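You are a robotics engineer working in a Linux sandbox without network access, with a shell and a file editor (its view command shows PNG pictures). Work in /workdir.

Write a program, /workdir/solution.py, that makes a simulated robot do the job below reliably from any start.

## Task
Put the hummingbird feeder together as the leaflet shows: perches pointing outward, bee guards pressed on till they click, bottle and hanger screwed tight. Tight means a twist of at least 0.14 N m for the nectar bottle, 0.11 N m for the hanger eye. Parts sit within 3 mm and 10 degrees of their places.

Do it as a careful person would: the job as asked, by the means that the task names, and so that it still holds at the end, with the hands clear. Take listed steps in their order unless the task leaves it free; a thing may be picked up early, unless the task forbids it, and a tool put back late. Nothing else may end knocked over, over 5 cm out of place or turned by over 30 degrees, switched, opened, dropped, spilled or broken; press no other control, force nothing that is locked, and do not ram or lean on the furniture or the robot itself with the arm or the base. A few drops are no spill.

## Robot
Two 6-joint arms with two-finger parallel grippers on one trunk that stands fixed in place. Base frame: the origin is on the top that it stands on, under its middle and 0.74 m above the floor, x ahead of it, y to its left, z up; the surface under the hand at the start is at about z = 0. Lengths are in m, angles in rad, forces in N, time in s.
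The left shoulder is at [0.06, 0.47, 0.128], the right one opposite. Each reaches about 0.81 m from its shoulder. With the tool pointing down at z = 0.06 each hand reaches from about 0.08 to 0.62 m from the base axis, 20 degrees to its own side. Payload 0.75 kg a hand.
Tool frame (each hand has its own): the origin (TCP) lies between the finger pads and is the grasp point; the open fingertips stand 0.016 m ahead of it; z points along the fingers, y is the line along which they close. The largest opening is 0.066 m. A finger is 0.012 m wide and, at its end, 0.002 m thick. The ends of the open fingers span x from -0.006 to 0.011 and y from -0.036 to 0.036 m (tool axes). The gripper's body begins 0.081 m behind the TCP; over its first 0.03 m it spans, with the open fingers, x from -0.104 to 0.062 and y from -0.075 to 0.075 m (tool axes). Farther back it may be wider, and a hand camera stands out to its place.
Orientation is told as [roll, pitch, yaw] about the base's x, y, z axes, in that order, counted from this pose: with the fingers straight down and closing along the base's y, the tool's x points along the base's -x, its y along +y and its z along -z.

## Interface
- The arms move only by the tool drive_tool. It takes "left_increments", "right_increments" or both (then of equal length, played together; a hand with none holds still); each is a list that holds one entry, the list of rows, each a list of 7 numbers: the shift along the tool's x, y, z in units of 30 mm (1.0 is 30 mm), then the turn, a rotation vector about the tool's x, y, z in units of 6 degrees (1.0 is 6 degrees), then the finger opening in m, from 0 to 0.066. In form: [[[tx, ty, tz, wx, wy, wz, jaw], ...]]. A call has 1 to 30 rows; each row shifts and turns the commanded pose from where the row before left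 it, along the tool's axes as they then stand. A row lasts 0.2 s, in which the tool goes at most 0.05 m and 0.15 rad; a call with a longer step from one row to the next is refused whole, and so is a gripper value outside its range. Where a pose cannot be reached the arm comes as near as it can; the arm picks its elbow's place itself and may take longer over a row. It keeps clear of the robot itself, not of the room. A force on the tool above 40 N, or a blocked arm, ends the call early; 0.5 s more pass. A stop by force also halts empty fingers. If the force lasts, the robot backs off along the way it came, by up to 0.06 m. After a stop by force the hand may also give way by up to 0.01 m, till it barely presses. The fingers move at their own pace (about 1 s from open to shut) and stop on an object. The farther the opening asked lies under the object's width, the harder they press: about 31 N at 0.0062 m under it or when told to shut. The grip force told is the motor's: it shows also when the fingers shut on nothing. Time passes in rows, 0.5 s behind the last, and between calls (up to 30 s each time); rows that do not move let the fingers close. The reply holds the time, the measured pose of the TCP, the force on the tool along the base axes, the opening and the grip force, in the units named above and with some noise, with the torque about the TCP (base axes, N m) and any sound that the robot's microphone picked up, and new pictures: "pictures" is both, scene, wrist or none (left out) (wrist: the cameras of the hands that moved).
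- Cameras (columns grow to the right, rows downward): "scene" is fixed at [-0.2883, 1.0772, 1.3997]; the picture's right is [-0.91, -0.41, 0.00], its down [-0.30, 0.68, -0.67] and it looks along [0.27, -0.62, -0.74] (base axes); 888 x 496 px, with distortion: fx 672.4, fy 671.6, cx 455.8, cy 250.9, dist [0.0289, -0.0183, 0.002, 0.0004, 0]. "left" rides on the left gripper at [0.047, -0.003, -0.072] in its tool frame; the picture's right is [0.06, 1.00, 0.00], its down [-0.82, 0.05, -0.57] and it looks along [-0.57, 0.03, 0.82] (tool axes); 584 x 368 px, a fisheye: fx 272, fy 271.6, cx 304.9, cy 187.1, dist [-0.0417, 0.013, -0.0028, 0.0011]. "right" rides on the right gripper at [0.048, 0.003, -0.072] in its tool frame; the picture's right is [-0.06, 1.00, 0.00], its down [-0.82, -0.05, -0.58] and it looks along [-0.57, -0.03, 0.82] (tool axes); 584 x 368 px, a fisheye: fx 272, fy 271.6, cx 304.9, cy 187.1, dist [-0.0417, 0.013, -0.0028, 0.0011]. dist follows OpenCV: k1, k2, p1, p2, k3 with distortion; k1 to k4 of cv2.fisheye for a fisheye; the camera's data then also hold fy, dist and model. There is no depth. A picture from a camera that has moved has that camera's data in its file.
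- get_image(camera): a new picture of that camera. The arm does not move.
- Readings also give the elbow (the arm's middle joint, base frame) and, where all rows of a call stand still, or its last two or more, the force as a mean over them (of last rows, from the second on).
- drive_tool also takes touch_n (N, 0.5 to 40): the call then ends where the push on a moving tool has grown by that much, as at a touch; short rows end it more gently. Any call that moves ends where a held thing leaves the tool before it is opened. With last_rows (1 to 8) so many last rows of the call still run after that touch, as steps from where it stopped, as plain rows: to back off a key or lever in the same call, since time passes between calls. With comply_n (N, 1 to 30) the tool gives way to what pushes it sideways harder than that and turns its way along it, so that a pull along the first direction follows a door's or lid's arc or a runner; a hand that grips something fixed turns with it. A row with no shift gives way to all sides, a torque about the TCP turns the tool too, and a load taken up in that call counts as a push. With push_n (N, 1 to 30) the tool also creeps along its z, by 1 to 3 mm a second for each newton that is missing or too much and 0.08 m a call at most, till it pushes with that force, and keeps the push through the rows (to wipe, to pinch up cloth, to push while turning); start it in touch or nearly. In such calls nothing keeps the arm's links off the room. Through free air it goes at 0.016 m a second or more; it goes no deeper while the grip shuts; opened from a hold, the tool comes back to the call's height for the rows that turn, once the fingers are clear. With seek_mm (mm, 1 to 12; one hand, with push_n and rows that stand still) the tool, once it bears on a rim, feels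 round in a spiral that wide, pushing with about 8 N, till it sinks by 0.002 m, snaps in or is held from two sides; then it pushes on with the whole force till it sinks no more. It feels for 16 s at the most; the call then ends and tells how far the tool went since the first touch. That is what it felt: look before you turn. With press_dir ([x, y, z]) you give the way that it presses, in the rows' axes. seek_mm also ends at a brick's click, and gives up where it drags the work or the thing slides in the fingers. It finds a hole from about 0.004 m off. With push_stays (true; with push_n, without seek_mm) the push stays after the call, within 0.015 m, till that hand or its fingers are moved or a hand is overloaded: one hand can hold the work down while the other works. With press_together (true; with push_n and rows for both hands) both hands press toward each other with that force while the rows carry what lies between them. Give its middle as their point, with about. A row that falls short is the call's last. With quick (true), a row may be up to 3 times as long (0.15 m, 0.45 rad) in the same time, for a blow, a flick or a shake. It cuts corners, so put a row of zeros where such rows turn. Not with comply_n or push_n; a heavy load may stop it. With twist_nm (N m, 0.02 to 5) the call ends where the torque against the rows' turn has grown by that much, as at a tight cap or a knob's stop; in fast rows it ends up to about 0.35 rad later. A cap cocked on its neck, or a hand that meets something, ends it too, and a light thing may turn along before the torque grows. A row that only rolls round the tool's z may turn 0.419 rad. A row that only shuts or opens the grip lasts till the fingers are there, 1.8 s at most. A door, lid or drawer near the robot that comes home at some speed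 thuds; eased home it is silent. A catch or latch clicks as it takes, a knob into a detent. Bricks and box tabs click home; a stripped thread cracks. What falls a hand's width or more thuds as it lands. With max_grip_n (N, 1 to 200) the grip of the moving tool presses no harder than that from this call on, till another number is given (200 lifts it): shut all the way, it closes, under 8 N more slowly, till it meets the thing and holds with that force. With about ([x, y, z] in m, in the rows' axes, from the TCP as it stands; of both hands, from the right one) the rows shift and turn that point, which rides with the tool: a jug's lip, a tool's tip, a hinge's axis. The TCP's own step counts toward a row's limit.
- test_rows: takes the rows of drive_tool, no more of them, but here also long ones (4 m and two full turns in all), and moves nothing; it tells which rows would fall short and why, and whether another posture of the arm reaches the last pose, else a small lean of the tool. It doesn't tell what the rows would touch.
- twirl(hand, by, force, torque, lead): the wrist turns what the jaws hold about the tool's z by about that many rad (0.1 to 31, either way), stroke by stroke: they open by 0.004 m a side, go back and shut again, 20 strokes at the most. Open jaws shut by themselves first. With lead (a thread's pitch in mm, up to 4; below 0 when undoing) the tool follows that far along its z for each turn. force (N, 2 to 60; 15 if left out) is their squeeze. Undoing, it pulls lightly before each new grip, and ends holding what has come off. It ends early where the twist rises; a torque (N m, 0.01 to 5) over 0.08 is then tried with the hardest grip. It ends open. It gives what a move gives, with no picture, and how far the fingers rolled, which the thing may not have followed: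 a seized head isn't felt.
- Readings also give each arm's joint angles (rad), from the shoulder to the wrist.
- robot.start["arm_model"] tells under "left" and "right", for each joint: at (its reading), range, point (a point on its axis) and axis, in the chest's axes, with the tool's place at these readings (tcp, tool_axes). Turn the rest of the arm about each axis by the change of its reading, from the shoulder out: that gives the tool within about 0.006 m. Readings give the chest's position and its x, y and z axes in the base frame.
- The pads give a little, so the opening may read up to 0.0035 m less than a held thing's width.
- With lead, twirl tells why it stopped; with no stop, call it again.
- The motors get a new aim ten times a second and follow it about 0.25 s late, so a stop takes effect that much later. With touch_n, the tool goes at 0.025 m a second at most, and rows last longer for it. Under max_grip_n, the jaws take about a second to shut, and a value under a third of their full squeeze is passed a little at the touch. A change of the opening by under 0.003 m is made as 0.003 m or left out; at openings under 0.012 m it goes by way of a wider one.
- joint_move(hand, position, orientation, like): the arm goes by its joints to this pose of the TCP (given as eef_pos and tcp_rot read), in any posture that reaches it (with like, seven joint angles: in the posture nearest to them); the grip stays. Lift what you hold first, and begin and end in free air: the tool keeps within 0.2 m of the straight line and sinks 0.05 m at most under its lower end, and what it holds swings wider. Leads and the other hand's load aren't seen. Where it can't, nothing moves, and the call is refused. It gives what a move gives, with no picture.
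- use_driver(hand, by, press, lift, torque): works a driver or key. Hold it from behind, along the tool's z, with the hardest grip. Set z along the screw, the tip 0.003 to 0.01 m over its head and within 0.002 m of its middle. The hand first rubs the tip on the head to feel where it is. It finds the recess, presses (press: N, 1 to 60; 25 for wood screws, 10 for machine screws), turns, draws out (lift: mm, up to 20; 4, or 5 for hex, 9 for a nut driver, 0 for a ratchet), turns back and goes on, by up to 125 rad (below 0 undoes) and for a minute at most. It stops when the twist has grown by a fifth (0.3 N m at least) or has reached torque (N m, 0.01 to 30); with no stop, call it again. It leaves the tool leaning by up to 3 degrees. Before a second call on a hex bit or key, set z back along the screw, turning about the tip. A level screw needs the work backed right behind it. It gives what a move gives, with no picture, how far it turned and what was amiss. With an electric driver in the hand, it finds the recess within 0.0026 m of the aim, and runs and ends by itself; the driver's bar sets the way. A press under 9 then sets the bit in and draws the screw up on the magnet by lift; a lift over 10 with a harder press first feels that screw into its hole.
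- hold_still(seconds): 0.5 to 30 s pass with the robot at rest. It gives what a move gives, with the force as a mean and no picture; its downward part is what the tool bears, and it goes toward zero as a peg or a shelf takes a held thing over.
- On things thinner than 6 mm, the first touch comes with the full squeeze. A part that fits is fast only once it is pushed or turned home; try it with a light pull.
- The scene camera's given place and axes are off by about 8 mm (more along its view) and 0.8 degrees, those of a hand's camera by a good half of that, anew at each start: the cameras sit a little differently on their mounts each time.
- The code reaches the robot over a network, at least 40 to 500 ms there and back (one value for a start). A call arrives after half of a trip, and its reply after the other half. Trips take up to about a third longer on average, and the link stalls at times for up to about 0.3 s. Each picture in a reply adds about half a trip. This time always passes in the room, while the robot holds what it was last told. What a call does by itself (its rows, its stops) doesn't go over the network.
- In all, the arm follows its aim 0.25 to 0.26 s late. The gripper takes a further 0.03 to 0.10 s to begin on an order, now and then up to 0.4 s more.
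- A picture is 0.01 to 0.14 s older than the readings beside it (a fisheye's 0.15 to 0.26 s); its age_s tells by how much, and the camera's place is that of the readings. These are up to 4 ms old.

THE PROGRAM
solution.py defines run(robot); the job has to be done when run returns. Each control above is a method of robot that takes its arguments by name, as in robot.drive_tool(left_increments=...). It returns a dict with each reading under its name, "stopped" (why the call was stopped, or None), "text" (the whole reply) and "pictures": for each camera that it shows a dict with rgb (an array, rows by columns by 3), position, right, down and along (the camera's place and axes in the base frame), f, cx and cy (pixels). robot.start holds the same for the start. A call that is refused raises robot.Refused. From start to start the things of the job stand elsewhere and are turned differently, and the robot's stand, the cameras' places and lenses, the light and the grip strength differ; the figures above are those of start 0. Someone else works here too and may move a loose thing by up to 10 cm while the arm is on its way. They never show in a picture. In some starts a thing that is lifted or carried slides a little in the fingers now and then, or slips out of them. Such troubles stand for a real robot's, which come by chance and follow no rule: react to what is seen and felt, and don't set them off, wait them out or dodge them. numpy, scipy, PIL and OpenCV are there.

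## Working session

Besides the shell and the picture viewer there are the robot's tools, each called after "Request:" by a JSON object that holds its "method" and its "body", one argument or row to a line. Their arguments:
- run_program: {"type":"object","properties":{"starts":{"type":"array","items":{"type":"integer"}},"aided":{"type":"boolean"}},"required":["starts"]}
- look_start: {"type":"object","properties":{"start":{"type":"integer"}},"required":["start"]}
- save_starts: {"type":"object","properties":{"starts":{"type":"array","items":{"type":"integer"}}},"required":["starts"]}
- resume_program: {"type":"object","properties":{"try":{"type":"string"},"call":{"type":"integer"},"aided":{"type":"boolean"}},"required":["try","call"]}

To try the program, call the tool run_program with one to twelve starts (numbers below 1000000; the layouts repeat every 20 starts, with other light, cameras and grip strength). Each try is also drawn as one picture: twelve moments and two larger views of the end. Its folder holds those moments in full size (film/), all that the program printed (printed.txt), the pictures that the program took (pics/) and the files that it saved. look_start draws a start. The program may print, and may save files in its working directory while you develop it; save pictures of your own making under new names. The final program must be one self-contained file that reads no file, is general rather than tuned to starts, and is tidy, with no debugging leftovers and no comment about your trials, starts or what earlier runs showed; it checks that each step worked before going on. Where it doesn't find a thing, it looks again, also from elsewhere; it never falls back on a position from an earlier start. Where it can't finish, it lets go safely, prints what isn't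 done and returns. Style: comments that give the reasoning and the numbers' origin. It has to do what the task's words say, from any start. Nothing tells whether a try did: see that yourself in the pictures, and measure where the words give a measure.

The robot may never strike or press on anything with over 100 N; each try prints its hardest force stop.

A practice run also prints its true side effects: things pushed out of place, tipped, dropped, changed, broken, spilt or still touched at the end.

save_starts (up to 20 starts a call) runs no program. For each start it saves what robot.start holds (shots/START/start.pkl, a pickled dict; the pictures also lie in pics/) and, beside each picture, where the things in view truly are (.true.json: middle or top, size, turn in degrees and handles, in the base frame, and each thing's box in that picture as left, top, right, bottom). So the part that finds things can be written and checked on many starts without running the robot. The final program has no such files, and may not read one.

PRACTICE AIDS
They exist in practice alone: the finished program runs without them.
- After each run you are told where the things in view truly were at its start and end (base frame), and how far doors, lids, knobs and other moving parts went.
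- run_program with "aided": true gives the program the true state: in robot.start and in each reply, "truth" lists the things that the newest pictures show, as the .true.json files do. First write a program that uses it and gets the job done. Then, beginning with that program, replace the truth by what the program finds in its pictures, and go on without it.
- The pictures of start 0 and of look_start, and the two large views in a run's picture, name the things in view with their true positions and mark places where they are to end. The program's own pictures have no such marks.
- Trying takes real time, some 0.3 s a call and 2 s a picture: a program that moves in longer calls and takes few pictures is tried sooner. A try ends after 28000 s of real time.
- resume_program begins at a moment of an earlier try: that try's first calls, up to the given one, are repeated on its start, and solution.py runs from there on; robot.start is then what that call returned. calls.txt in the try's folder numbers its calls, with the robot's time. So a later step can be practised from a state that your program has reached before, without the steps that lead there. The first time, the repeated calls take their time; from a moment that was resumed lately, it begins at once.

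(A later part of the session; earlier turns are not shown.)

```bash
cd /workdir && sed -n 1,300p src/90_job.py
```

```text
# ---------------------------------------------------------------------------
# The job.
# ---------------------------------------------------------------------------

KEEP_CLEAR = 0.125      # round the basin's middle: the perches reach to 114 mm
ATTEMPTS = 7            # at each step
ROLL = 2.8              # the wrist's way to either side in a stroke
BOSS_TOP = 24.3 * MM    # on the moat

# loose and home: the part's height on its base before and after screwing;
# tight: the twist that the task asks for.
Thread = collections.namedtuple("Thread", "grips loose home pitch tight")
THREADS = {BOTTLE: Thread(BY_CAP, 40 * MM, 32 * MM, 3.7 * MM, 0.14),
           EYE: Thread(BY_RING, BOSS_TOP + 6.6 * MM, BOSS_TOP, 1 * MM, 0.11)}


def on_spokes(radius, height, yaws):
    return np.array([spoke @ shift(radius, 0, height) @ turn("z", yaw * DEG) for spoke in SPOKES for yaw in yaws])


def on_axis(height):
    return np.array([shift(z=height) @ turn("z", yaw * DEG) for yaw in ROUND])


# What each part goes onto, its poses there, the grips that serve, and how
# high it is held over them first; in the order of the leaflet.
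Seats = collections.namedtuple("Seats", "base poses grips lift")
SEATS = {FLOWER: Seats(BASIN, on_spokes(PORT, 28 * MM, range(0, 360, 20)), FLOWER.grips, 0.03),
         GUARD: Seats(BASIN, on_spokes(PORT, 33 * MM, ROUND), GUARD.grips, 0.03),
         PERCH: Seats(BASIN, on_spokes(PEG, 4.5 * MM, [0]), by_hub(), 0.03),
         BOTTLE: Seats(BASIN, on_axis(THREADS[BOTTLE].loose), BOTTLE.grips, 0.03),
         MOAT: Seats(BOTTLE, on_axis(CAP_TOP), MOAT.grips, STUD_TOP - CAP_TOP + 0.02),
         EYE: Seats(MOAT, on_axis(THREADS[EYE].loose), BY_NUT, 0.02)}
LEVELS = {BASIN: 0, BOTTLE: THREADS[BOTTLE].home, MOAT: THREADS[BOTTLE].home + CAP_TOP}


class Assembler(Handler):
    def __init__(self, robot):
        super().__init__(robot)
        self.site = None
        self.surveyed = self.ready = self.inspected = False
        self.running = {kind: [] for kind in THREADS}   # the twists read while a thread ran free

    @property
    def basin(self):
        return self.world.basin

    def next_step(self):
        """The first step of the leaflet that is not done, going by the map."""
        if not self.surveyed:
            return self.start
        if not self.ready or (norm(self.basin.pose[:2, 3] - self.site[:2, 3]) > 0.025 and not self.world.mounted(BOTTLE)):
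            return self.set_up_basin
        for kind, add, fasten in ((FLOWER, self.add_flower, None), (GUARD, self.add_guard, self.press_guard),
                                  (PERCH, self.add_perch, None), (BOTTLE, self.add_bottle, self.tighten_bottle),
                                  (MOAT, self.add_moat, None), (EYE, self.add_eye, self.tighten_eye)):
            if fasten and not all(thing.fast for thing in self.world.mounted(kind)):
                return fasten
            if len(self.world.mounted(kind)) < kind.count:
                return add
        return None if self.inspected else self.inspect

    def undone(self):
        return [f"{kind.count - done} {kind.name}" for kind in SEATS
                for done in [sum(thing.fast or kind not in (GUARD, *THREADS) for thing in self.world.mounted(kind))]
                if done < kind.count]

    def work(self):
        """Do step after step, putting things in order again after each failed attempt."""
        for _ in range(70):
            try:
                if self.attempt:
                    self.recover()
                step = self.next_step()
                if step is None:
                    return
                log("STEP", step.__name__, now(self))  #D
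                step()
                self.attempt = 0
                save(self, "s%03d_%s" % (CALLS[0], step.__name__), False)  #D
            except Exception as trouble:
                log("TROUBLE", trouble if isinstance(trouble, Trouble) else traceback.format_exc(), now(self)); print("T%d:" % now(self), repr(trouble)[8:70], end="; "); save(self, "t%03d" % CALLS[0], False)  #D
                TROUBLES.append(trouble)  #D
                if len(TROUBLES) > 5 or now(self) > 3000: raise  #D
                self.attempt += 1
                if self.attempt == ATTEMPTS:
                    raise

    def start(self):
        self.survey()
        if self.basin is None:
            raise Trouble("the basin is not to be found")
        self.surveyed = True

    def empty_hands(self):
        for arm in self.arms:
            if arm.push:
                arm.bear_down(0)
            if arm.held and not arm.gripping:
                self.world.forget(arm.held)
                arm.held = None
            if arm.held:
                self.put_down(arm, self.nearest_rest(arm, arm.held))
            elif arm.reply[arm.hand + "_grip_force"] > 3:
                arm.set_jaw(arm.opening + 0.02)

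    def recover(self):
        """Empty the hands, and find what has gone from its place on the map."""
        self.empty_hands()
        if self.surveyed:
            if self.world.lost_at is not None and not self.world.complete():
                view = self.glance(self.world.lost_at, 0.16)
                for kind in SEATS if view else ():
                    self.check_seats(view, kind)
            self.review()
            if not self.world.complete():
                self.search(self.world.complete, self.world.lost_at)

    def glance(self, point, distance=0.22, arms=None):
        view = self.look_at(point, distance, arms)
        if view:
            self.world.update(view)
        return view

    def review(self, both=False):
        """Look the feeder over: where it stands, and what is on its seats."""
        for arm in sorted(self.arms, key=lambda arm: norm(arm.pose[:3, 3] - self.basin.middle)):
            self.basin.range = np.inf
            view = self.glance(self.basin.middle + [0, 0, 0.05 * len(self.world.mounted(BOTTLE))], arms=[arm])
            log("review", arm.hand, view and self.basin.view is view, self.basin.pose[:3, 3] * 1e3, view and snap("review", view))  #D
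            if view and self.basin.view is view:
                for kind in SEATS:
                    self.check_seats(view, kind)
                if self.world.complete() and not both:
                    return

    def check_seats(self, view, kind):
        # What is fast cannot come off, nor can what lies under it.
        for thing in self.world.mounted(kind):
            held_down = thing.fast or (kind is FLOWER and self.world.mounted(GUARD))
            if not held_down and self.world.absent(view, thing) and not self.seated(view, thing):
                log("  off its seat", kind.name)  #D
                self.world.forget(thing)
        base, seats = self.vacant(kind)
        for seat in seats:
            # A part that has gone missing may have fallen right into place.
            spin = heading(seat) - np.arctan2(seat[1, 3], seat[0, 3])
            if len(self.world.all(kind)) < kind.count and abs(wrap(spin)) <= kind.period / 2 + 1e-6 and any(
                    np.allclose(seat, free) for free in self.vacant(kind)[1]):
                thing = Thing(kind, seat)
                thing.parent = base
                if self.seated(view, thing, 0.7):
                    self.world.things.append(thing)

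    def inspect(self):
        self.review(both=True)
        self.inspected = True

    def lay_aside(self, thing, depth=0):
        """Move a part to a free spot from which it can go on to its seat, if need
        be by way of one more such spot. If it is hemmed in, its neighbour goes first."""
        seats, goals = SEATS[thing.kind], self.resting_poses(thing)
        ends = self.site @ shift(z=LEVELS[seats.base]) @ (self.vacant(thing.kind)[1] if seats.base is BASIN else seats.poses)
        onward = self.prospect(goals, ends, seats.grips, seats.lift)
        onward = np.minimum(onward, 12 + self.prospect(goals, goals[np.argsort(onward)[:24]], thing.kind.grips))
        extra = np.minimum(onward, 40) + 3 * norm(goals[:, :3, 3] - thing.middle)
        if self.plan(thing, goals, extra):
            return self.shift_to(thing, goals, extra)
        apart = {other: gaps(other.kind.hull, apply(inv(other.pose), thing.middle)) for other in self.world.things
                 if other.kind in SEATS and other.parent is None and other is not thing}
        if depth == 2 or min(apart.values(), default=1) > 0.1:
            raise Trouble(f"the {thing.kind.name} cannot be got at")
        return self.lay_aside(min(apart, key=apart.get), depth + 1)

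    def in_the_way(self, site):
        """The loose things that lie where the feeder or the fingers will be."""
        return [thing for thing in self.world.things if thing.parent is None and thing.kind is not BASIN
                and norm(apply(thing.pose, thing.kind.cloud)[:, :2] - site[:2, 3]).min()
                < (KEEP_CLEAR - 0.02 if thing.kind in (FLOWER, GUARD) else KEEP_CLEAR)]

    def choose_site(self):
        """A place for the basin where both hands reach all of it from above,
        with its pegs on the diagonals, and little to be cleared away."""
        def cost(site):
            reach = [norm(site[:2, 3] - SHOULDER[hand][:2]) for hand in HANDS]
            blocking = [{BLOCK: 100, BOTTLE: 1.5}.get(thing.kind, 0.5) for thing in self.in_the_way(site)]
            return sum(blocking) + 4000 * (max(reach[0] - 0.505, 0) ** 2 + max(reach[1] - 0.49, 0) ** 2)

        self.site = min((on_table(x, y, np.pi / 4) for x in np.arange(0.21, 0.3, 0.01)
                         for y in np.arange(-0.05, 0.031, 0.01)), key=cost)
        log("site", self.site[:2, 3], [t.kind.name for t in self.in_the_way(self.site)])  #D

    def clear_site(self):
        for _ in self.world.things:
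            for thing in [thing for thing in self.in_the_way(self.site) if thing.kind is not BLOCK][:1]:
                self.lay_aside(thing)

    def set_up_basin(self):
        basin = self.basin
        self.choose_site()
        self.clear_site()
        if norm(basin.pose[:2, 3] - self.site[:2, 3]) > 0.012 or abs(wrap(heading(basin.pose) - np.pi / 4, np.pi / 2)) > 0.15:
            self.shift_to(basin, np.array([self.site @ spoke for spoke in SPOKES]))
        if not self.ready:
            # Closer views at the site make the calibration best where it matters.
            self.calibration.places.append(np.r_[basin.pose[:2, 3], heading(basin.pose)])
            for arm in self.arms:
                self.calibrate(arm, 6, (0.16, 0.2, 0.26))
            basin.local, self.ready = on_table(*self.calibration.places[-1]), True
            for thing in self.world.things:
                thing.range = np.inf

    def measure(self, thing, view):
        """Measure the basin or a part on it anew, so that it is known in the
        same picture as what the hand holds. False if too little of it shows."""
        shape, pose = thing.kind.close, thing.pose
        others = self.world.before(view, apply(pose, shape.middle), shape.radius, thing)
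        if len(shape.mesh.outline(view.picture, inv(view.camera) @ pose, view.covers(others))["pixels"]) < 70:
            return False
        middle = frame(p=apply(pose, shape.middle))
        upright = middle @ turn("z", heading(pose)) @ frame(p=-shape.middle)
        first = thing.levelled if thing is self.basin else upright
        spread = np.r_[4 * MM, 4 * MM, 3 * MM, 0.01, 0.01, {BASIN: 0.04, EYE: 0.2}.get(thing.kind, 0.001)]
        fits = []
        for guess in [first, pose] + [frame(p=sign * 4 * MM * axis) @ first for axis in np.eye(3) for sign in (1, -1)]:
            fits.append(view.fit(shape, guess, spread, others, reaches=(10, 7, 5, 3, 2, 2)))
            if fits[-1].share > 0.78:
                break
        if thing is self.basin and max(fit.share for fit in fits) < 0.65:
            fits += self.world.seek_basin(view)
        most = max(fit.count for fit in fits)
        fit = max(fits, key=lambda fit: fit.share + fit.inner / 2 - (fit.count < most / 2))
        log("  see", thing.kind.name, "share %.2f %.2f n %d tries %d" % (fit.share, fit.inner, fit.count, len(fits)), "z %.1f" % (fit.place[2, 3] * 1e3), "tilt", (fit.place[2, :2] * 1e3).round(), "d", (apply(fit.place, shape.middle) - middle[:3, 3]).round(4) * 1e3, snap("see", view, [fit]))  #D
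        if fit.share < 0.5:
            self.world.forget(thing)
            raise Trouble(f"the {thing.kind.name} is not where it was")
        thing.attach(thing.parent, fit.place)
        if norm((thing.pose - pose)[:2, 3]) > 0.025:
            raise Trouble(f"the {thing.kind.name} has been moved")
        return True

    def take_for(self, kind):
        """Take a part so that it can be put on a vacant seat. If it lies out of
        that hand's reach or on a wrong side, it is first laid elsewhere."""
        def plan(thing):
            return self.plan(thing, base.pose @ seats, grips=SEATS[kind].grips, lift=SEATS[kind].lift)

        base, seats = self.vacant(kind)
        for fussy in (8, 8, 14, 14, np.inf):
            if not self.search(lambda: self.world.loose(kind), self.world.lost_at):
                raise Trouble(f"a {kind.name} is not to be found")
            # The one farthest to a side goes first, as it has the least choice of seats.
            things = sorted(self.world.loose(kind), key=lambda thing: -abs(thing.middle[1]))
            for thing in things:
                move = plan(thing)
                if move and move.cost < fussy:
                    move = self.take(thing, lambda: plan(thing))
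                    return move.arm, base, seats[move.goal]
            self.lay_aside(things[self.attempt % len(things)])
        raise Trouble(f"no way to take the {kind.name}")

    def line_up(self, arm, base, seat, entry, aside=0.0):
        """Bring the held part over its seat, just clear of what it goes onto,
        and return the tool's pose with the part home. The first look is taken
        that far aside, so that the part does not hide the seat."""
        thing = arm.held

        def home():
            return base.pose @ seat @ inv(thing.local)

        view = self.travel(arm, shift(z=entry + 16 * MM) @ home() @ shift(-aside), look=True)
        while aside and not self.measure(base, view):
            if norm((arm.target - home())[:2, 3]) > 0.07:
                raise Trouble(f"the {base.kind.name} is not to be seen")
            view = arm.follow(arm.line(arm.target @ shift(-0.012)), look=True)
        for attempt in range(6):
            self.check_held(arm, view)
            if not aside:
                self.measure(base, view)
            off = (inv(base.pose @ seat) @ thing.pose)[:3, 3]
            log("  line up", off * 1e3)  #D
            if attempt and norm(off[:2]) < (0.6 + 0.1 * attempt) * MM:
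                break
            arm.follow(arm.line(shift(z=entry + 13 * MM) @ home(), 0.01))
            arm.settle(shift(z=entry + 5 * MM) @ home(), thing.local[:3, 3])
            view = arm.follow([], look=True)
        return home()

    def lower_onto(self, arm, base, seat, entry, short=0.0, grope=0.7 * MM, aside=0.0):
        """Slide the held part down to its seat, or to that much above it.
        Where it stands on the rim instead, places that far round are tried."""
        for attempt in range(5):
            tried = shift(*(grope * (attempt > 1) * turn("z", 2.4 * attempt)[:3, 0])) @ seat
            home = self.line_up(arm, base, tried, entry, aside)
            for height in sorted({max(entry - 6 * MM, short - 2 * MM), short - 2 * MM}, reverse=True):
                arm.follow(arm.line(shift(z=height) @ home, 2 * MM), rest=3)
                above = arm.pose[2, 3] - home[2, 3]
                log("  down", (arm.pose[:3, 3] - home[:3, 3]) * 1e3, arm.reply[arm.hand + "_wrist_force"])  #D
```

```bash
cd /workdir && sed -n 300,545p src/90_job.py
```

```text
                log("  down", (arm.pose[:3, 3] - home[:3, 3]) * 1e3, arm.reply[arm.hand + "_wrist_force"])  #D
                if above > max(height, short) + 3.2 * MM:
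                    break
            else:
                return
            log("  BLOCKED")  #D
            arm.follow(arm.line(shift(z=entry + 14 * MM) @ home, 4 * MM))
        raise Trouble(f"the {arm.held.kind.name} does not go on")

    def press_home(self, arm, pushes):
        """Bear down ever harder till it clicks, or the fingers slide."""
        clicks, level = arm.clicks, arm.pose[2, 3]
        for push in pushes:
            arm.bear_down(push)
            log("  press", push, (arm.pose[:3, 3] - arm.target[:3, 3]) * 1e3, arm.reply[arm.hand + "_wrist_force"])  #D
            if arm.clicks > clicks or arm.pose[2, 3] < level - 4 * MM:
                break
        arm.bear_down(0)

    def seated(self, view, thing, share=0.5):
        """Whether a picture shows a part on the seat where the map has it."""
        kind = thing.kind
        others = self.world.before(view, thing.middle, kind.radius, thing)
        fit = view.fit(kind.close, thing.pose, np.r_[2 * MM, 2 * MM, 3 * MM, 0.1, 0.1, 0.2], others)
        off = inv(thing.pose) @ fit.place
        miss = apply(off, kind.close.middle) - kind.close.middle
        log("  seated", kind.name, "share %.2f %.2f n %d" % (fit.share, fit.inner, fit.count), miss * 1e3, np.degrees(untwist(off)[3:]).round(1), snap("seated", view, [fit]))  #D
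        # A thread may be partly screwed down; a guard stands proud till it is pressed.
        low, high = {GUARD: (-3, 6), BOTTLE: (-11, 3), EYE: (-10, 3), MOAT: (-4, 4)}.get(kind, (-3, 3))
        # The dark moat shows little of its outline against the fingers.
        return (fit.share > share - 0.15 * (kind is MOAT) and fit.count > 8 and norm(miss[:2]) < 3 * MM
                and low * MM < miss[2] < high * MM and off[2, 2] > np.cos(12 * DEG))

    def leave(self, arm, base, seat, rise=HOVER):
        """Let go of a part, and check that it sits on its seat."""
        thing = arm.held
        view = self.let_go(arm, base, rise)
        thing.local = seat @ turn("z", heading(inv(seat) @ thing.local) * (thing.kind is not PERCH))
        self.measure(self.basin, view)
        if not (thing.fast or self.seated(view, thing)):
            self.world.forget(thing)
            raise Trouble(f"the {thing.kind.name} is not on its seat")

    def vacant(self, kind):
        """What a part of that kind goes onto, and the seats there that have none yet."""
        base_kind, seats = SEATS[kind][:2]
        bases = [self.basin] if base_kind is BASIN else self.world.mounted(base_kind)
        taken = [thing.local[:3, 3] for thing in self.world.mounted(kind)]
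        return (bases[0] if bases else None,
                np.array([seat for seat in seats if bases and all(norm(seat[:3, 3] - point) > 0.02 for point in taken)]))

    def add_flower(self):
        arm, base, seat = self.take_for(FLOWER)
        self.lower_onto(arm, base, seat, PORT_TOP - seat[2, 3])
        self.leave(arm, base, seat)

    def add_guard(self):
        arm, base, seat = self.take_for(GUARD)
        clicks = arm.clicks
        self.lower_onto(arm, base, seat, PORT_TOP - seat[2, 3], short=1.5 * MM)
        if arm.clicks == clicks:
            self.press_home(arm, (6, 11, 16, 21))
        arm.held.fast = arm.clicks > clicks
        self.leave(arm, base, seat)

    def press_guard(self):
        """Press a guard that has not been heard to click with the shut fingertips."""
        guard = next(thing for thing in self.world.mounted(GUARD) if not thing.fast)
        tools, options = guard.pose @ ON_TOP.tool, []
        for arm in self.arms:
            q, cost = self.effort(arm, tools, HOVER)
            options += [(cost[k] + 0.2 * norm(q[k] - arm.goal) + self.whim(len(q))[k], arm, tools[k]) for k in np.nonzero(np.isfinite(cost))[0]
                        if self.world.clearance(arm, arm_balls(arm.hand, q[k], finger_balls(8 * MM)), [guard], alone=True) > 0]
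        if not options:
            raise Trouble("no way to press a bee guard")
        _, arm, tool = min(options, key=lambda option: option[0])
        tool = inv(guard.pose) @ tool
        self.park(self.other(arm))
        arm.jaw = 0.04
        self.measure(self.basin, self.travel(arm, shift(z=0.03) @ guard.pose @ tool, look=True))
        arm.set_jaw(5 * MM)
        arm.settle(shift(z=9 * MM) @ guard.pose @ tool)
        clicks = arm.clicks
        arm.follow(arm.line(guard.pose @ tool, 2 * MM), rest=2)
        if arm.clicks == clicks:
            # A push fit takes 25 N at the most, and 40 N would stop the arm.
            self.press_home(arm, (6, 11, 16, 21, 25, 28))
        # One that has borne the whole push and is down on its flower had clicked before.
        guard.fast = arm.clicks > clicks or abs((inv(guard.pose @ tool) @ arm.pose)[2, 3]) < 2.5 * MM
        arm.move([0, 0, 0.03])
        if not guard.fast:
            raise Trouble("a bee guard does not click")

    def add_perch(self):
        self.site = self.basin.levelled
        self.clear_site()
        arm, base, seat = self.take_for(PERCH)
        self.lower_onto(arm, base, seat, PEG_TOP - seat[2, 3])
        self.leave(arm, base, seat)

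    def add_bottle(self):
        """Stand the bottle on the start of the collar's thread."""
        # The hand that holds the bottle cannot see the collar, so it looks before.
        view = self.look_at(self.basin.middle, 0.18, self.arms[1:])
        if not (view and self.measure(self.basin, view)):
            raise Trouble("the collar is not to be seen")
        arm, base, seat = self.take_for(BOTTLE)
        self.lower_onto(arm, base, seat, COLLAR_TOP - seat[2, 3], grope=2.8 * MM)
        self.let_go(arm, base)

    def add_moat(self):
        arm, base, seat = self.take_for(MOAT)
        self.lower_onto(arm, base, seat, STUD_TOP - CAP_TOP, aside=0.034)
        self.leave(arm, base, seat, rise=0.03)

    def add_eye(self):
        arm, base, _ = self.take_for(EYE)
        eye, seats = arm.held, SEATS[EYE].poses
        seat = seats[self.wound_back(arm, base.pose @ seats @ inv(eye.local))]
        self.lower_onto(arm, base, seat, STUD_TOP - CAP_TOP - seat[2, 3], grope=1.5 * MM)
        # The eye would not stand on the stud by itself, so it is started before it is let go.
        eye.attach(base, eye.pose)
        arm.held = None
        self.stroke(arm, eye, push=8)

    def wound_back(self, arm, tools):
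        """Which of the tool poses leaves the wrist the longest way clockwise."""
        roll = SIDE[arm.hand] * inverse(arm.hand, tools)[:, 5]
        if np.isnan(roll).all():
            raise Trouble(f"the {arm.hand} arm cannot reach the top of the feeder")
        return np.argmin(np.where(roll > -ROLL, roll, np.inf))

    def keep_on_axis(self, thing):
        """The feeder creeps along with a part that is screwed onto it."""
        off = (thing.pose - self.basin.pose)[:3, 3] * [1, 1, 0]
        pose, self.basin.local = thing.pose, frame(p=off) @ self.basin.levelled
        thing.attach(thing.parent, pose)

    def regrip(self, arm, thing):
        """Open, go back and take a part that stands on its thread anew."""
        def tool():
            tools = on_table(*thing.pose[:2, 3], heading(thing.pose)) @ shift(z=thing.pose[2, 3]) @ grips.tool
            return tools[self.wound_back(arm, tools)]

        grips = THREADS[thing.kind].grips
        if norm((inv(thing.pose @ grips.tool[0]) @ arm.pose)[:3, 3]) < 0.025 and arm.pose[2, 2] < -0.98:
            arm.follow(arm.line(shift(z=thing.pose[2, 3] + grips.tool[0, 2, 3] + 8 * MM - arm.target[2, 3]) @ arm.target))
            arm.set_jaw(WIDEST)
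            arm.anchor()
        else:
            self.park(self.other(arm))
            arm.jaw = WIDEST
            self.measure(thing, self.travel(arm, shift(z=0.04) @ tool(), look=True))
        path = arm.sweep(arm.goal, inverse(arm.hand, shift(z=10 * MM) @ tool()))
        self.measure(thing, arm.follow(np.r_[path, arm.approach(shift(z=5 * MM) @ tool(), 5 * MM)[2:]], look=True))
        arm.settle(tool(), np.zeros(3), 0.8 * MM, tries=3)
        arm.set_jaw(grips.width[0] - SQUEEZE)
        log("  regrip", arm.opening, arm.reply[arm.hand + "_grip_force"], (inv(arm.pose) @ thing.pose)[:3, 3] * 1e3)  #D
        if not arm.gripping or abs(arm.opening + 1.5 * MM - grips.width[0]) > 4 * MM:
            arm.set_jaw(WIDEST)
            raise Trouble(f"the grip on the {thing.kind.name} failed")

    def stroke(self, arm, thing, push=14):
        """Turn the gripped part clockwise as far as the wrist goes or till it is
        home, and let go. Returns the twist that it took over that of running free,
        which leaves out the wrist's own friction."""
        def room():
            return ROLL - SIDE[arm.hand] * arm.goal[5]

        thread, running = THREADS[thing.kind], self.running[thing.kind]
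        grasp, rises, reached = inv(arm.pose) @ thing.pose, [], 0.0
        while room() > 0.04 and len(rises) < 12 and reached < 2.2 * thread.tight:
            # The push holds the basin on the table: it slips at about 0.02 N m per N.
            if arm.push != push + 4 * bool(rises):
                arm.bear_down(push + 4 * bool(rises), rest=2)
            angle = min(room(), 0.07 if rises else 0.63)
            sunk = min(arm.pose[2, 3] - arm.target[2, 3], 0) - thread.pitch * angle / (4 * np.pi)
            arm.follow(arm.line(shift(z=sunk) @ arm.target @ turn("z", angle)), rest=2)
            felt = arm.reply[arm.hand + "_wrist_torque"][2]
            rise = felt - np.median(running or [felt])
            log("    roll %.2f z %.1f tq %.2f fz %.0f w %.1f" % (arm.goal[5], arm.pose[2, 3] * 1e3, felt, arm.reply[arm.hand + "_wrist_force"][2], arm.opening * 1e3), tr(arm, thing.kind.name), tr(arm, "basin"))  #D
            # A single reading scatters by 0.03 N m, so three are taken together.
            if rise > 0.1 or reached > 0.08 or len(rises) in (1, 2):
                rises.append(rise)
                reached = max(reached, np.mean(rises[-3:]) * (len(rises) > 2))
            else:
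                running.append(felt)
                rises = []
        arm.follow([np.r_[arm.goal[:5], arm.q[5]]])
        arm.bear_down(0)
        thing.attach(thing.parent, arm.pose @ grasp)
        self.keep_on_axis(thing)
        arm.set_jaw(arm.opening + 0.012)
        return reached

    def tighten(self, thing):
        """Screw a part down, stroke by stroke, till it is tight and at home."""
        thread = THREADS[thing.kind]
        arm = min(self.arms, key=lambda arm: norm(thing.pose[:2, 3] - SHOULDER[arm.hand][:2]) + 0.05 * (arm.hand == "left"))
        for _ in range(int(2 * (thread.loose - thread.home) / thread.pitch) + 5):
            self.regrip(arm, thing)
            reached = self.stroke(arm, thing)
            log("  reached %.2f" % reached)  #D
            if reached > 1.5 * thread.tight:
                break
        else:
            raise Trouble(f"the {thing.kind.name} does not come tight")
        view = arm.move([0, 0, 0.03], look=True)
        self.measure(thing, view)
        self.keep_on_axis(thing)
        log("  tight at", thing.local[:3, 3] * 1e3)  #D
        if thing.local[2, 3] > (thread.home + thread.loose) / 2:
            raise Trouble(f"the {thing.kind.name} is stuck on its thread")
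        thing.fast, thing.local = True, shift(z=thread.home) @ turn("z", heading(thing.local))

    def tighten_bottle(self):
        self.tighten(self.world.mounted(BOTTLE)[0])

    def tighten_eye(self):
        self.tighten(self.world.mounted(EYE)[0])

    def withdraw(self):
        """Leave nothing in the hands, and take them away from the work."""
        for self.attempt in range(3):
            try:
                self.empty_hands()
                for arm in self.arms:
                    self.park(arm)
                return
            except Trouble as trouble:
                print("While withdrawing:", trouble)


def run(robot):
    assembler = Assembler(robot)
    try:
        assembler.work()
    except Exception as trouble:
        print("Giving up:", trouble)
    assembler.withdraw()
    undone = assembler.undone()
    print("Not put on or not fast: " + ", ".join(undone) if undone else "The feeder is together.")
```

```bash
cd /workdir && cat src/40_models.py src/55_view.py; cat dev/ckpt.py dev/log.py dev/sub.py
```

```text
# ---------------------------------------------------------------------------
# The parts. Their sizes, in mm, were measured by fitting these shapes to
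# close pictures. Each part's origin is the middle of its underside as it
# sits in the feeder, with z upward; a perch points along its x.
# ---------------------------------------------------------------------------

SPOKES = [turn("z", k * np.pi / 2) for k in range(4)]
PORT, PORT_TOP = 46 * MM, 40 * MM
PEG, PEG_TOP = 79 * MM, 17.2 * MM
COLLAR_TOP = 46 * MM
CAP_TOP, STUD_TOP = 130 * MM, 163.7 * MM       # on the bottle, from its mouth


def basin_solids():
    solids = [lathe([(0, 0), (53, 0), (57, 3), (60, 7), (63, 11), (65.7, 15), (66.6, 19), (66.4, 22.5),
                     (65.2, 25.5), (63.9, 28), (19.45, 28), (19.45, 46), (16.55, 46), (16.55, 24.7),
                     (0, 24.7)], 64, red)]
    for spoke in SPOKES:
        solids += [
            lathe([(5.5, 28.01), (4.55, 28.01), (4.55, 38.8), (3, 40), (1.85, 40), (1.85, 28), (0, 28)],
                  16, red, spoke @ shift(PORT)),
            lathe([(3.9, 4.51), (2.9, 4.51), (2.9, 15.1), (1.9, 17.2), (0, 17.2)], 4, red, spoke @ shift(PEG)),
            lathe([(0, 0), (1, 0), (1, 4.5), (0, 4.5)], 4, red, spoke @ shift(63.9 * MM), (23.9, 7.8))]
    return solids


def flower_solids():
    angle = np.arange(48) * np.pi / 24
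    off = wrap(angle, np.pi / 3)

    def ring(tip, notch, z):
        """Six round petals with these radii at their tips and between them."""
        middle = (tip ** 2 - notch ** 2) / (2 * tip - np.sqrt(3) * notch)
        radius = middle * np.cos(off) + np.sqrt((tip - middle) ** 2 - (middle * np.sin(off)) ** 2)
        return np.c_[radius * np.cos(angle), radius * np.sin(angle), np.full(48, z)] * MM

    return [skin(np.array([ring(*size) for size in (
        (5.05, 5.05, 0), (15.8, 12.6, 0), (17.3, 14.1, 10.2), (16.3, 12.5, 10.2),
        (7.4, 7.4, 5.2), (5.05, 5.05, 5.2), (5.05, 5.05, 0))]), white)]


def perch_solids():
    return [lathe([(3.3, 0), (7, 0), (7, 12.5), (3.3, 12.5), (3.3, 0)], 4, red),
            lathe([(0, 5), (3.1, 5), (3.1, 30), (0, 30)], 12, red, shift(z=2.7 * MM) @ turn("y", np.pi / 2)),
            lathe([(0, -20.85), (1.9, -20.85), (3.05, -19.7), (3.05, 19.7), (1.9, 20.85), (0, 20.85)],
                  12, red, shift(30.05 * MM, 0, 2.7 * MM) @ turn("x", np.pi / 2))]


def bottle_solids():
    return [lathe([(0, 125), (27.9, 125), (28.3, 112), (28.4, 126.3), (24.6, 130), (0, 130)], 48, red),
            lathe([(0, 130), (2.8, 130), (2.8, 163.7), (0, 163.7)], 12, any_colour),
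            lathe([(0, 0), (13.2, 0), (13.2, 17.2), (16.8, 23.2), (21.5, 29.2), (24, 35.2), (25.7, 43.2),
                   (25.7, 124), (0, 124)], 36, white)]


def eye_solids():
    angle = np.arange(13) * np.pi / 6
    return [lathe([(0, 8), (4.2, 8), (4.2, 0), (10.55, 0), (7.7, 14.8), (0, 14.8)], 32, black),
            lathe(np.c_[13.05 + 3.05 * np.cos(angle), 3.05 * np.sin(angle)], 36, black,
                  shift(z=26.6 * MM) @ turn("x", np.pi / 2))]


class Grips:
    """Ways to hold a part: the tool's pose in the part's frame, the width
    between the fingers there, and a cost for the second-best ways."""

    def __init__(self, centred=False):
        """centred: the part is to lie on the hand's roll axis, for screwing."""
        self.tool, self.width, self.cost = np.zeros((0, 4, 4)), np.zeros(0), np.zeros(0)
        self.pinch = FINGERTIP * [0.25 if centred else 1, 1, 1]
        self.within = np.array([0.8 if centred else 1.8, 2.5, 1.8]) * MM

    def add(self, height, width, yaws, tilts, depth=2.5, cost=0.0, at=(0, 0), rest=np.eye(4)):
        """Fingers across the part at that height and place, their ends depth past
        it; the hand leans by each of the tilts (degrees) from above. All this is
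        told for the part in that rest."""
        tool = [inv(rest) @ frame(p=np.r_[at, height] * MM) @ turn("z", yaw * DEG) @ turn("y", tilt * DEG)
                @ DOWN @ frame(p=[0, 0, depth * MM] - self.pinch) for yaw in yaws for tilt in tilts]
        self.tool = np.r_[self.tool, tool]
        self.width = np.r_[self.width, np.full(len(tool), width * MM)]
        self.cost = np.r_[self.cost, np.full(len(tool), cost)]
        return self


class Kind:
    """One sort of part. hull lists upright cylinders (x, y, radius, bottom,
    top) that enclose it, period is the turn about z after which it looks the
    same (0: any), and rests are the poses in which it can lie on the table,
    the usual one first."""

    def __init__(self, name, count, solids, hull, period, grips=None, rests=(np.eye(4),)):
        self.name, self.count, self.period, self.grips, self.rests = name, count, period, grips, rests
        self.mesh, self.colour = Mesh(solids), solids[0][3]
        self.close = self       # what of it is fitted from close by
        self.hull = np.array(hull, float) * MM
        self.cloud, self.cloud_solid = self.mesh.scatter(400)
        self.middle = (self.mesh.vertices.min(0) + self.mesh.vertices.max(0)) / 2
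        self.radius = norm(self.mesh.vertices - self.middle).max()
        # How far a guess of its pose on the table may be off (base axes). The
        # height is left somewhat free, as the calibration is not perfect.
        round_ = period == 0 and rests[0][2, 2] > 0.9
        self.spread = np.r_[8 * MM, 8 * MM, 2 * MM, 0.008, 0.008, 0.001 if round_ and len(rests) == 1 else 0.3]
        self.share = 0.57       # of its outline that a true fit finds at the least


def lying(height, tilt, spin=0):
    """A rest with the origin at that height (mm) and z tilted toward x (degrees)."""
    return shift(z=height * MM) @ turn("y", tilt * DEG) @ turn("z", spin * DEG)


LEANS = range(-50, 51, 10)
ROUND = range(0, 360, 15)


def by_hub():
    """The grips for seating a perch. Its bar serves only to fetch it from a tight spot."""
    return Grips().add(7, 14, (0, 180), LEANS).add(10.5, 14, (90, 270), LEANS, cost=2)


BASIN = Kind("basin", 1, basin_solids(),
             [(0, 0, 66.6, 0, 25), (0, 0, 64.5, 25, 28), (0, 0, 19.5, 28, 46)]
             + [(*(spoke[:2, 0] * r), radius, low, high) for spoke in SPOKES
                for r, radius, low, high in ((46, 4.6, 28, 40), (79, 4.1, 4.5, 17.2), (79, 11.5, 0, 4.5))],
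             np.pi / 2, Grips().add(41, 38.9, ROUND, LEANS, depth=4))
FLOWER = Kind("flower", 4, flower_solids(), [(0, 0, 17.3, 0, 10.2)], np.pi / 3,
              Grips().add(5, 32, range(0, 360, 60), LEANS).add(6.5, 32, range(0, 360, 60), LEANS, cost=0.3))
GUARD = Kind("bee guard", 4, [lathe([(0, 0), (7.7, 0), (7.55, 15.25), (2.16, 15.25), (2.16, 8), (0, 8)], 32, yellow)],
             [(0, 0, 7.8, 0, 15.3)], 0, Grips().add(11.7, 15.3, ROUND, LEANS, depth=3).add(12.7, 15.3, ROUND, LEANS, cost=0.5),
             [np.eye(4), lying(7.7, 90)])
PERCH = Kind("perch", 4, perch_solids(),
             [(0, 0, 9, 0, 12.7), (13, 0, 4, 0, 6), (21, 0, 4, 0, 6)]
             + [(30, y, 4.5, 0, 6) for y in (-18, -9, 0, 9, 18)],
             2 * np.pi, by_hub().add(5.5, 41.7, (0, 180), (-20, -10, 0, 10, 20), cost=4, at=(31, 0))
             .add(6, 6.1, (90, 270), (-30, -20, 20, 30), cost=4, at=(30, -15))
             .add(6, 6.1, (90, 270), (-30, -20, 20, 30), cost=4, at=(30, 15)))
BOTTLE = Kind("nectar bottle", 1, bottle_solids(),
              [(0, 0, 29, 30, 130), (0, 0, 23, 18, 30), (0, 0, 16, 0, 18), (0, 0, 3, 130, 164)], 0,
              Grips().add(88, 55.4, ROUND, [*range(-65, 66, 5), -105, -90, -75, 75, 90, 105], depth=10),
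              [lying(25.3, 88.5)])
MOAT = Kind("ant moat", 1, [lathe([(3.4, 0), (24.1, 0), (27.4, 20.2), (24.3, 20.2), (22.4, 4.4), (8.1, 4.4),
                                   (8.1, 24.3), (3.4, 24.3), (3.4, 0)], 48, green)],
            [(0, 0, 27.4, 0, 20.2), (0, 0, 8.1, 20.2, 24.3)], 0, Grips().add(14, 54, ROUND, LEANS))
EYE_LYING = lying(10.4, 100, 90)
EYE = Kind("hanger eye", 1, eye_solids(),
           [(0, 0, 10.6, 0, 14.8)] + [(x, 0, 4.5, 14, 40) for x in (-12, -4, 4, 12)], np.pi,
           Grips().add(26.6, 32.2, (90, 270), range(-160, 161, 5), depth=1.5)
           .add(5, 43.6, (90, 270), range(-20, 21, 10), cost=6, at=(20.3, 0), rest=EYE_LYING),
           [EYE_LYING, np.eye(4)])
BLOCK = Kind("drying block", 1, [lathe([(14, 0), (36, 0), (36, 21), (14, 21), (14, 0)], 48, any_colour)],
             [(0, 0, 36, 0, 21)], 0)
# The bottle may lie with its neck on the block, 5 degrees out of level. Its
# glass shows a faint outline, and only against the table; from close by, cap
# and stud must do.
BOTTLE.spread[2:5], BOTTLE.share = (3 * MM, 0.05, 0.05), 0.47
BOTTLE.close = Kind("cap", 1, bottle_solids()[:2] + [lathe([(0, 95), (27.5, 95), (27.5, 124), (0, 124)], 48)], [], 0)
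BY_CAP = Grips(centred=True).add(121, 56.8, ROUND, [0], depth=4)
BY_NUT = Grips(centred=True).add(4, 19.6, (0, 180), [0], depth=0)
BY_RING = Grips(centred=True).add(16.3, 6.1, (0, 180), [0], depth=0)       # like a wing nut
ON_TOP = Grips().add(15.25, 0, ROUND, [0], depth=0)        # the fingertips on a guard
KINDS = (BASIN, BOTTLE, MOAT, PERCH, FLOWER, GUARD, EYE, BLOCK)


# ---------------------------------------------------------------------------
# Finding things in a picture.
# ---------------------------------------------------------------------------

# How far a guess may be off before the calibration, when the camera may be
# turned by 6 degrees.
UNCALIBRATED = np.r_[[20 * MM] * 3, 0.1, 0.1, 0.3]


class View:
    """A picture with the readings that belong to it."""

    def __init__(self, arm, data):
        self.hand, self.calibration = arm.hand, arm.calibration
        self.picture, self.read, self.fingers = Picture(data), arm.read, fingers_mesh(arm.opening)
        self.opening = arm.opening  #D

    @property
    def camera(self):
        return self.calibration.camera(self.hand, self.read)

    @property
    def tool(self):
        return forward(self.hand, self.read + self.calibration.zeros(self.hand))

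    def pixels(self, points):
        return self.picture.project(apply(inv(self.camera), points))

    def ground(self, pixels, height):
        """Where the rays through these pixels meet that height."""
        camera = self.camera
        rays = self.picture.rays(pixels) @ camera[:3, :3].T
        return camera[:3, 3] + rays * ((height - camera[2, 3]) / np.minimum(rays[..., 2:], -0.05))

    def covers(self, things):
        """The fingers and these things as meshes in the camera frame."""
        to_camera = inv(self.camera)
        return ([(self.fingers, inv(self.calibration.mount(self.hand)))]
                + [(thing.kind.mesh, to_camera @ thing.pose) for thing in things])

    def sees(self, points, things=()):
        """Which points are in the picture and not hidden by fingers or things."""
        local = apply(inv(self.camera), points)
        seen = self.picture.inside(self.picture.project(local)) & (local[:, 2] > 0.02)
        for mesh, pose in self.covers(things):
            distance = norm(local[seen])
            seen[seen] = mesh.depth(pose, local[seen] / distance[:, None]) > distance
        return seen

    def fit(self, kind, guess, spread, things=(), axes=None, **options):
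        """Refine a pose given in the base frame. spread is told in the frame
        axes, or else along the base's axes and about the thing's middle."""
        axes = frame(p=apply(guess, kind.middle)) if axes is None else axes
        fit = Fit(kind.mesh, self.picture, inv(self.camera) @ guess, spread, self.covers(things),
                  axes=inv(guess) @ axes, **options)
        fit.place = self.camera @ fit.pose
        return fit

    def traced(self, kind, pose):
        """The share of a kind's contour at that pose that lies on edges of
        any colour: glare can take the colour away, but not the edge."""
        line = kind.mesh.outline(self.picture, inv(self.camera) @ pose, self.covers([]))
        if line["outer"].sum() < 8:
            return 0.0
        offset, strength, _, _ = self.picture.edges(line["pixels"][line["outer"]], line["normals"][line["outer"]], 2.5)
        return ((np.abs(offset) < 0.9) & (strength > np.maximum(5, 0.3 * strength[:, :1]))).any(1).mean()

    def agreement(self, kind, pixels):
        """Which of the kind's cloud points, seen at these pixels, have its colours."""
        agrees = np.zeros(pixels.shape[:-1], bool)
        for k, colour in enumerate(kind.mesh.colours):
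            own = kind.cloud_solid == k
            agrees[..., own] = self.picture.pick(self.picture.mask(colour), pixels[..., own, :])
        return agrees

    def blobs(self, kind):
        """The boxes (middle, size) of patches that have the kind's colour and
        lie on the wood, unlike those printed on the leaflet."""
        mask = self.picture.mask(shade if kind is BLOCK else kind.colour)
        _, labels, stats, _ = cv2.connectedComponentsWithStats(mask.astype(np.uint8))
        for label, (left, top, width, height, area) in enumerate(stats):
            size = np.array([width, height])
            middle = (left, top) + (size - 1) / 2
            spot = self.ground(middle, 0.01)
            if label == 0 or area < 25 or not (-0.05 < spot[0] < 0.75 and abs(spot[1]) < 0.75):
                continue
            rim = middle + (size / 2 + 4) * [(np.cos(a), np.sin(a)) for a in np.arange(24) * np.pi / 12] * 1.2
            if self.picture.pick(self.picture.mask(wood), rim).mean() > 0.4:
                yield middle, size

    def locate(self, kind, blob, rests, spread, things=()):
        """The best fit of the kind to a blob, or None: each rest is tried at
        every yaw with its box on the blob's, and the best few are refined."""
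        middle, size = blob
        shown = np.array([colour is kind.colour for colour in kind.mesh.colours])[kind.cloud_solid]
        if kind is BLOCK:
            shown = (norm(kind.cloud[:, :2]) < 20 * MM) & (kind.cloud[:, 2] > 17 * MM)
        guesses = []
        for rest in rests:
            height = apply(rest, kind.cloud[shown])[:, 2].mean()
            spot = self.ground(middle, height)
            period = kind.period if abs(rest[2, 2]) > 0.99 else 2 * np.pi
            poses = np.array([on_table(*spot[:2], yaw) @ rest for yaw in np.arange(0, period + 1e-3, 7.5 * DEG)])
            for _ in range(3):
                pixels = self.pixels(kind.cloud @ poses[:, :3, :3].transpose(0, 2, 1) + poses[:, None, :3, 3])
                low, high = pixels[:, shown].min(1), pixels[:, shown].max(1)
                poses[:, :3, 3] += spot - self.ground((low + high) / 2, height)
            off = (np.abs(high - low - size) / (size + 6)).max(1)
            score = np.where(off < 0.3, self.agreement(kind, pixels).mean(1) - off, -1)
            guesses += [(poses[k], 0.1 * (rest is rests[0])) for k in np.argsort(-score)[:2] if score[k] > 0.3]
        reach = np.clip(size.max() / 8, 3, 10)
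        fits = {self.fit(kind, guess, spread, things, reaches=np.geomspace(reach, 2, 5)): usual for guess, usual in guesses}
        return max(fits, key=lambda fit: fit.share + fit.inner / 2 + fits[fit], default=None)

import traceback
def save(s, name, say=True):
    T = s.world.things
    state = dict(site=getattr(s, "site", None), errors=s.calibration.errors, seat=s.calibration.seat, places=s.calibration.places, views=s.calibration.views,
                 things=[(t.kind.name, t.parent.hand if isinstance(t.parent, Arm) else (T.index(t.parent) if t.parent in T else None), t.local, t.fast) for t in T], world=(s.world.bare, s.world.paper, s.world.leaflet),
                 arms=[dict(jaw=a.jaw, goal=a.goal, aim=a.aim, way=a.way, bias=a.bias, push=a.push) for a in s.arms], calls=CALLS[0],
                 flags=dict(surveyed=s.surveyed, ready=s.ready, inspected=s.inspected, attempt=s.attempt + name.startswith("t"), height=s.height), lost=s.world.lost_at,
                 running={k.name: v for k, v in s.running.items()},
                 replies=[{k: v for k, v in a.reply.items() if k != "pictures"} for a in s.arms])
    if LAST:
        v = LAST[0]; state["view"] = dict(hand=v.hand, read=v.read, picture={k: x for k, x in v.picture.__dict__.items() if k != "masks"} | dict(rgb=v.picture.rgb.astype(np.float16)), opening=v.opening)
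    pickle.dump(state, open(name + ".pkl", "wb"))
    log("SAVED", name, now(s))
    if say: print(name, "t=", max(a.reply["time_s"] for a in s.arms), end="; ")
def restore(robot, path):
    D = pickle.load(open(path, "rb"))
    s = Assembler.__new__(Assembler); s.robot = robot; s.site = D["site"]; s.attempt = 0; s.height = 0.075; s.last = np.array([.3, 0, 0])
    c = s.calibration = Calibration.__new__(Calibration); c.errors, c.seat, c.places, c.views = D["errors"], D["seat"], D["places"], D["views"]
    s.arms = [Arm(robot, h, c) for h in HANDS]
    for a, d in zip(s.arms, D["arms"]): a.__dict__.update(d)
    w = s.world = World(s.arms); w.bare, w.paper, w.leaflet = D["world"]
    if w.leaflet.ndim == 1: k = w.leaflet < w.leaflet.min() + .08; w.leaflet = np.array([CELLS[0, k, 1][2:-2], w.leaflet[k][2:-2]])
    kinds = {k.name: k for k in KINDS}
    w.things = [Thing(kinds[t[0]], t[2]) for t in D["things"]]
    for t, (n, p, T, *fast) in zip(w.things, D["things"]):
        t.fast = fast[0] if fast else True
        if p in HANDS: t.parent = s.arms[HANDS.index(p)]; t.parent.held = t
        elif p is True: t.parent = w.all(BASIN)[0]
        elif p is not None and p is not False: t.parent = w.things[p]
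    if "flags" not in D:
        for t in w.things: t.fast = t.parent is not None
    s.__dict__.update(D.get("flags", dict(surveyed=True, ready=True, inspected=False))); w.lost_at = D.get("lost")
    s.running = {k: D.get("running", {}).get(k.name, []) for k in THREADS}
    w.basin = (w.all(BASIN) or [None])[0]
    CALLS[0] = D["calls"]
    return s
def offline(path):
    D = pickle.load(open(path, "rb"))
    class R: pass
    r = R(); r.start = {}
    if "replies" in D:
        for h, rep in zip(HANDS, D["replies"]): r.start.update({k: v for k, v in rep.items() if k.startswith(h)})
    else:
        for h, a in zip(HANDS, D["arms"]): r.start.update({h + "_joint angles": np.insert(a["goal"] - D["errors"][h][:6], 2, 0), h + "_opening": a["jaw"], h + "_grip_force": 0})
    s = restore(r, path)
    if "view" in D:
        v = s.view = View.__new__(View); d = D["view"]; v.hand, v.read, v.calibration, v.opening, v.fingers = d["hand"], d["read"], s.calibration, d["opening"], fingers_mesh(d["opening"])
        v.picture = Picture.__new__(Picture); v.picture.__dict__.update(d["picture"], masks={}); v.picture.rgb = v.picture.rgb.astype(np.float32)
    return s


import pickle, os, time
np.set_printoptions(precision=3, suppress=True, linewidth=220)
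LOG = open("log.txt", "a") if os.getcwd() != "/workdir" else None
CALLS = [0]
def log(*a, end="\n"):
    print(*a, end=end, file=LOG, flush=True)
def now(s): return max(a.reply["time_s"] for a in s.arms)
def extra_text(reply):
    keys = ("time_s", "left_", "right_", "chest", "left joints", "right joints")
    return " | ".join(l for l in reply["text"].split("\n") if not l.startswith(keys))[:400]
def count_call(arm, control):
    CALLS[0] += 1
    t = extra_text(arm.reply)
    if t and "picture" not in t[:12]: log("   text:", now_of(arm), t)
def snap(name, view, fits=()):
    pic = view.picture; M = np.array([[-2, 0, 584 * 2], [0, -2, 368 * 2]], float)
    im = cv2.warpAffine(pic.rgb.clip(0, 255).astype(np.uint8), M, (584 * 2, 368 * 2), flags=cv2.INTER_CUBIC)
    for f in fits:
        if hasattr(f, "line"):
            for p, g in zip(f.line["pixels"] @ M[:, :2].T + M[:, 2], f.good):
                cv2.circle(im, (int(p[0] * 16), int(p[1] * 16)), 11, (0, 255, 0) if g else (0, 80, 255), -1, cv2.LINE_AA, 4)
    SNAPS[0] += 1; LAST[:] = [view]
    os.makedirs("snaps", exist_ok=True)
    if view.picture.rgb is not None: cv2.imwrite(f"snaps/{SNAPS[0]:03d}_{name.replace(' ', '')}.jpg", im[..., ::-1], [1, 88])
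    return SNAPS[0]
SNAPS = [0]
def now_of(arm): return arm.reply["time_s"]
LAST = []
def tr(arm, name):
    return " ".join("(%.0f %.0f %.0f %.0f)" % (*np.array(t["centre"]) * 1e3, t["yaw"]) for t in arm.reply.get("truth", []) if name in t["name"])

def truth_of(arm, thing, pose):
    m = apply(pose, thing.kind.middle); T = [t for t in arm.reply.get("truth", []) if thing.kind.name in t["name"]]
    if not T: return ""
    t = min(T, key=lambda t: norm(np.array(t["centre"]) - m))
    return "TRUE d %s tilt %.0f/%.0f" % (((np.array(t["centre"]) - m) * 1e3).round(), t["tilt"], np.degrees(np.arccos(min(pose[2, 2], 1))))
TROUBLES = []

def dump(tag, view, **more):
    with open("dumps.pkl", "ab") as f:
        pickle.dump(dict(tag=tag, call=CALLS[0], snap=SNAPS[0], hand=view.hand, read=view.read, opening=view.opening, errors=dict(view.calibration.errors), seat=view.calibration.seat, **more), f)
def sub(f,*pairs):
    import glob
    p=f if f.startswith('/') else glob.glob('/workdir/src/'+f+'*')[0]; s=open(p).read()
    for a,b in zip(pairs[::2],pairs[1::2]):
        if isinstance(a,tuple):
            i=s.index(a[0]); j=s.index(a[1],i) if a[1] else len(s); s=s[:i]+b+s[j:]
        else:
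            assert a in s,(f,a); s=s.replace(a,b)
    open(p,'w').write(s)
```

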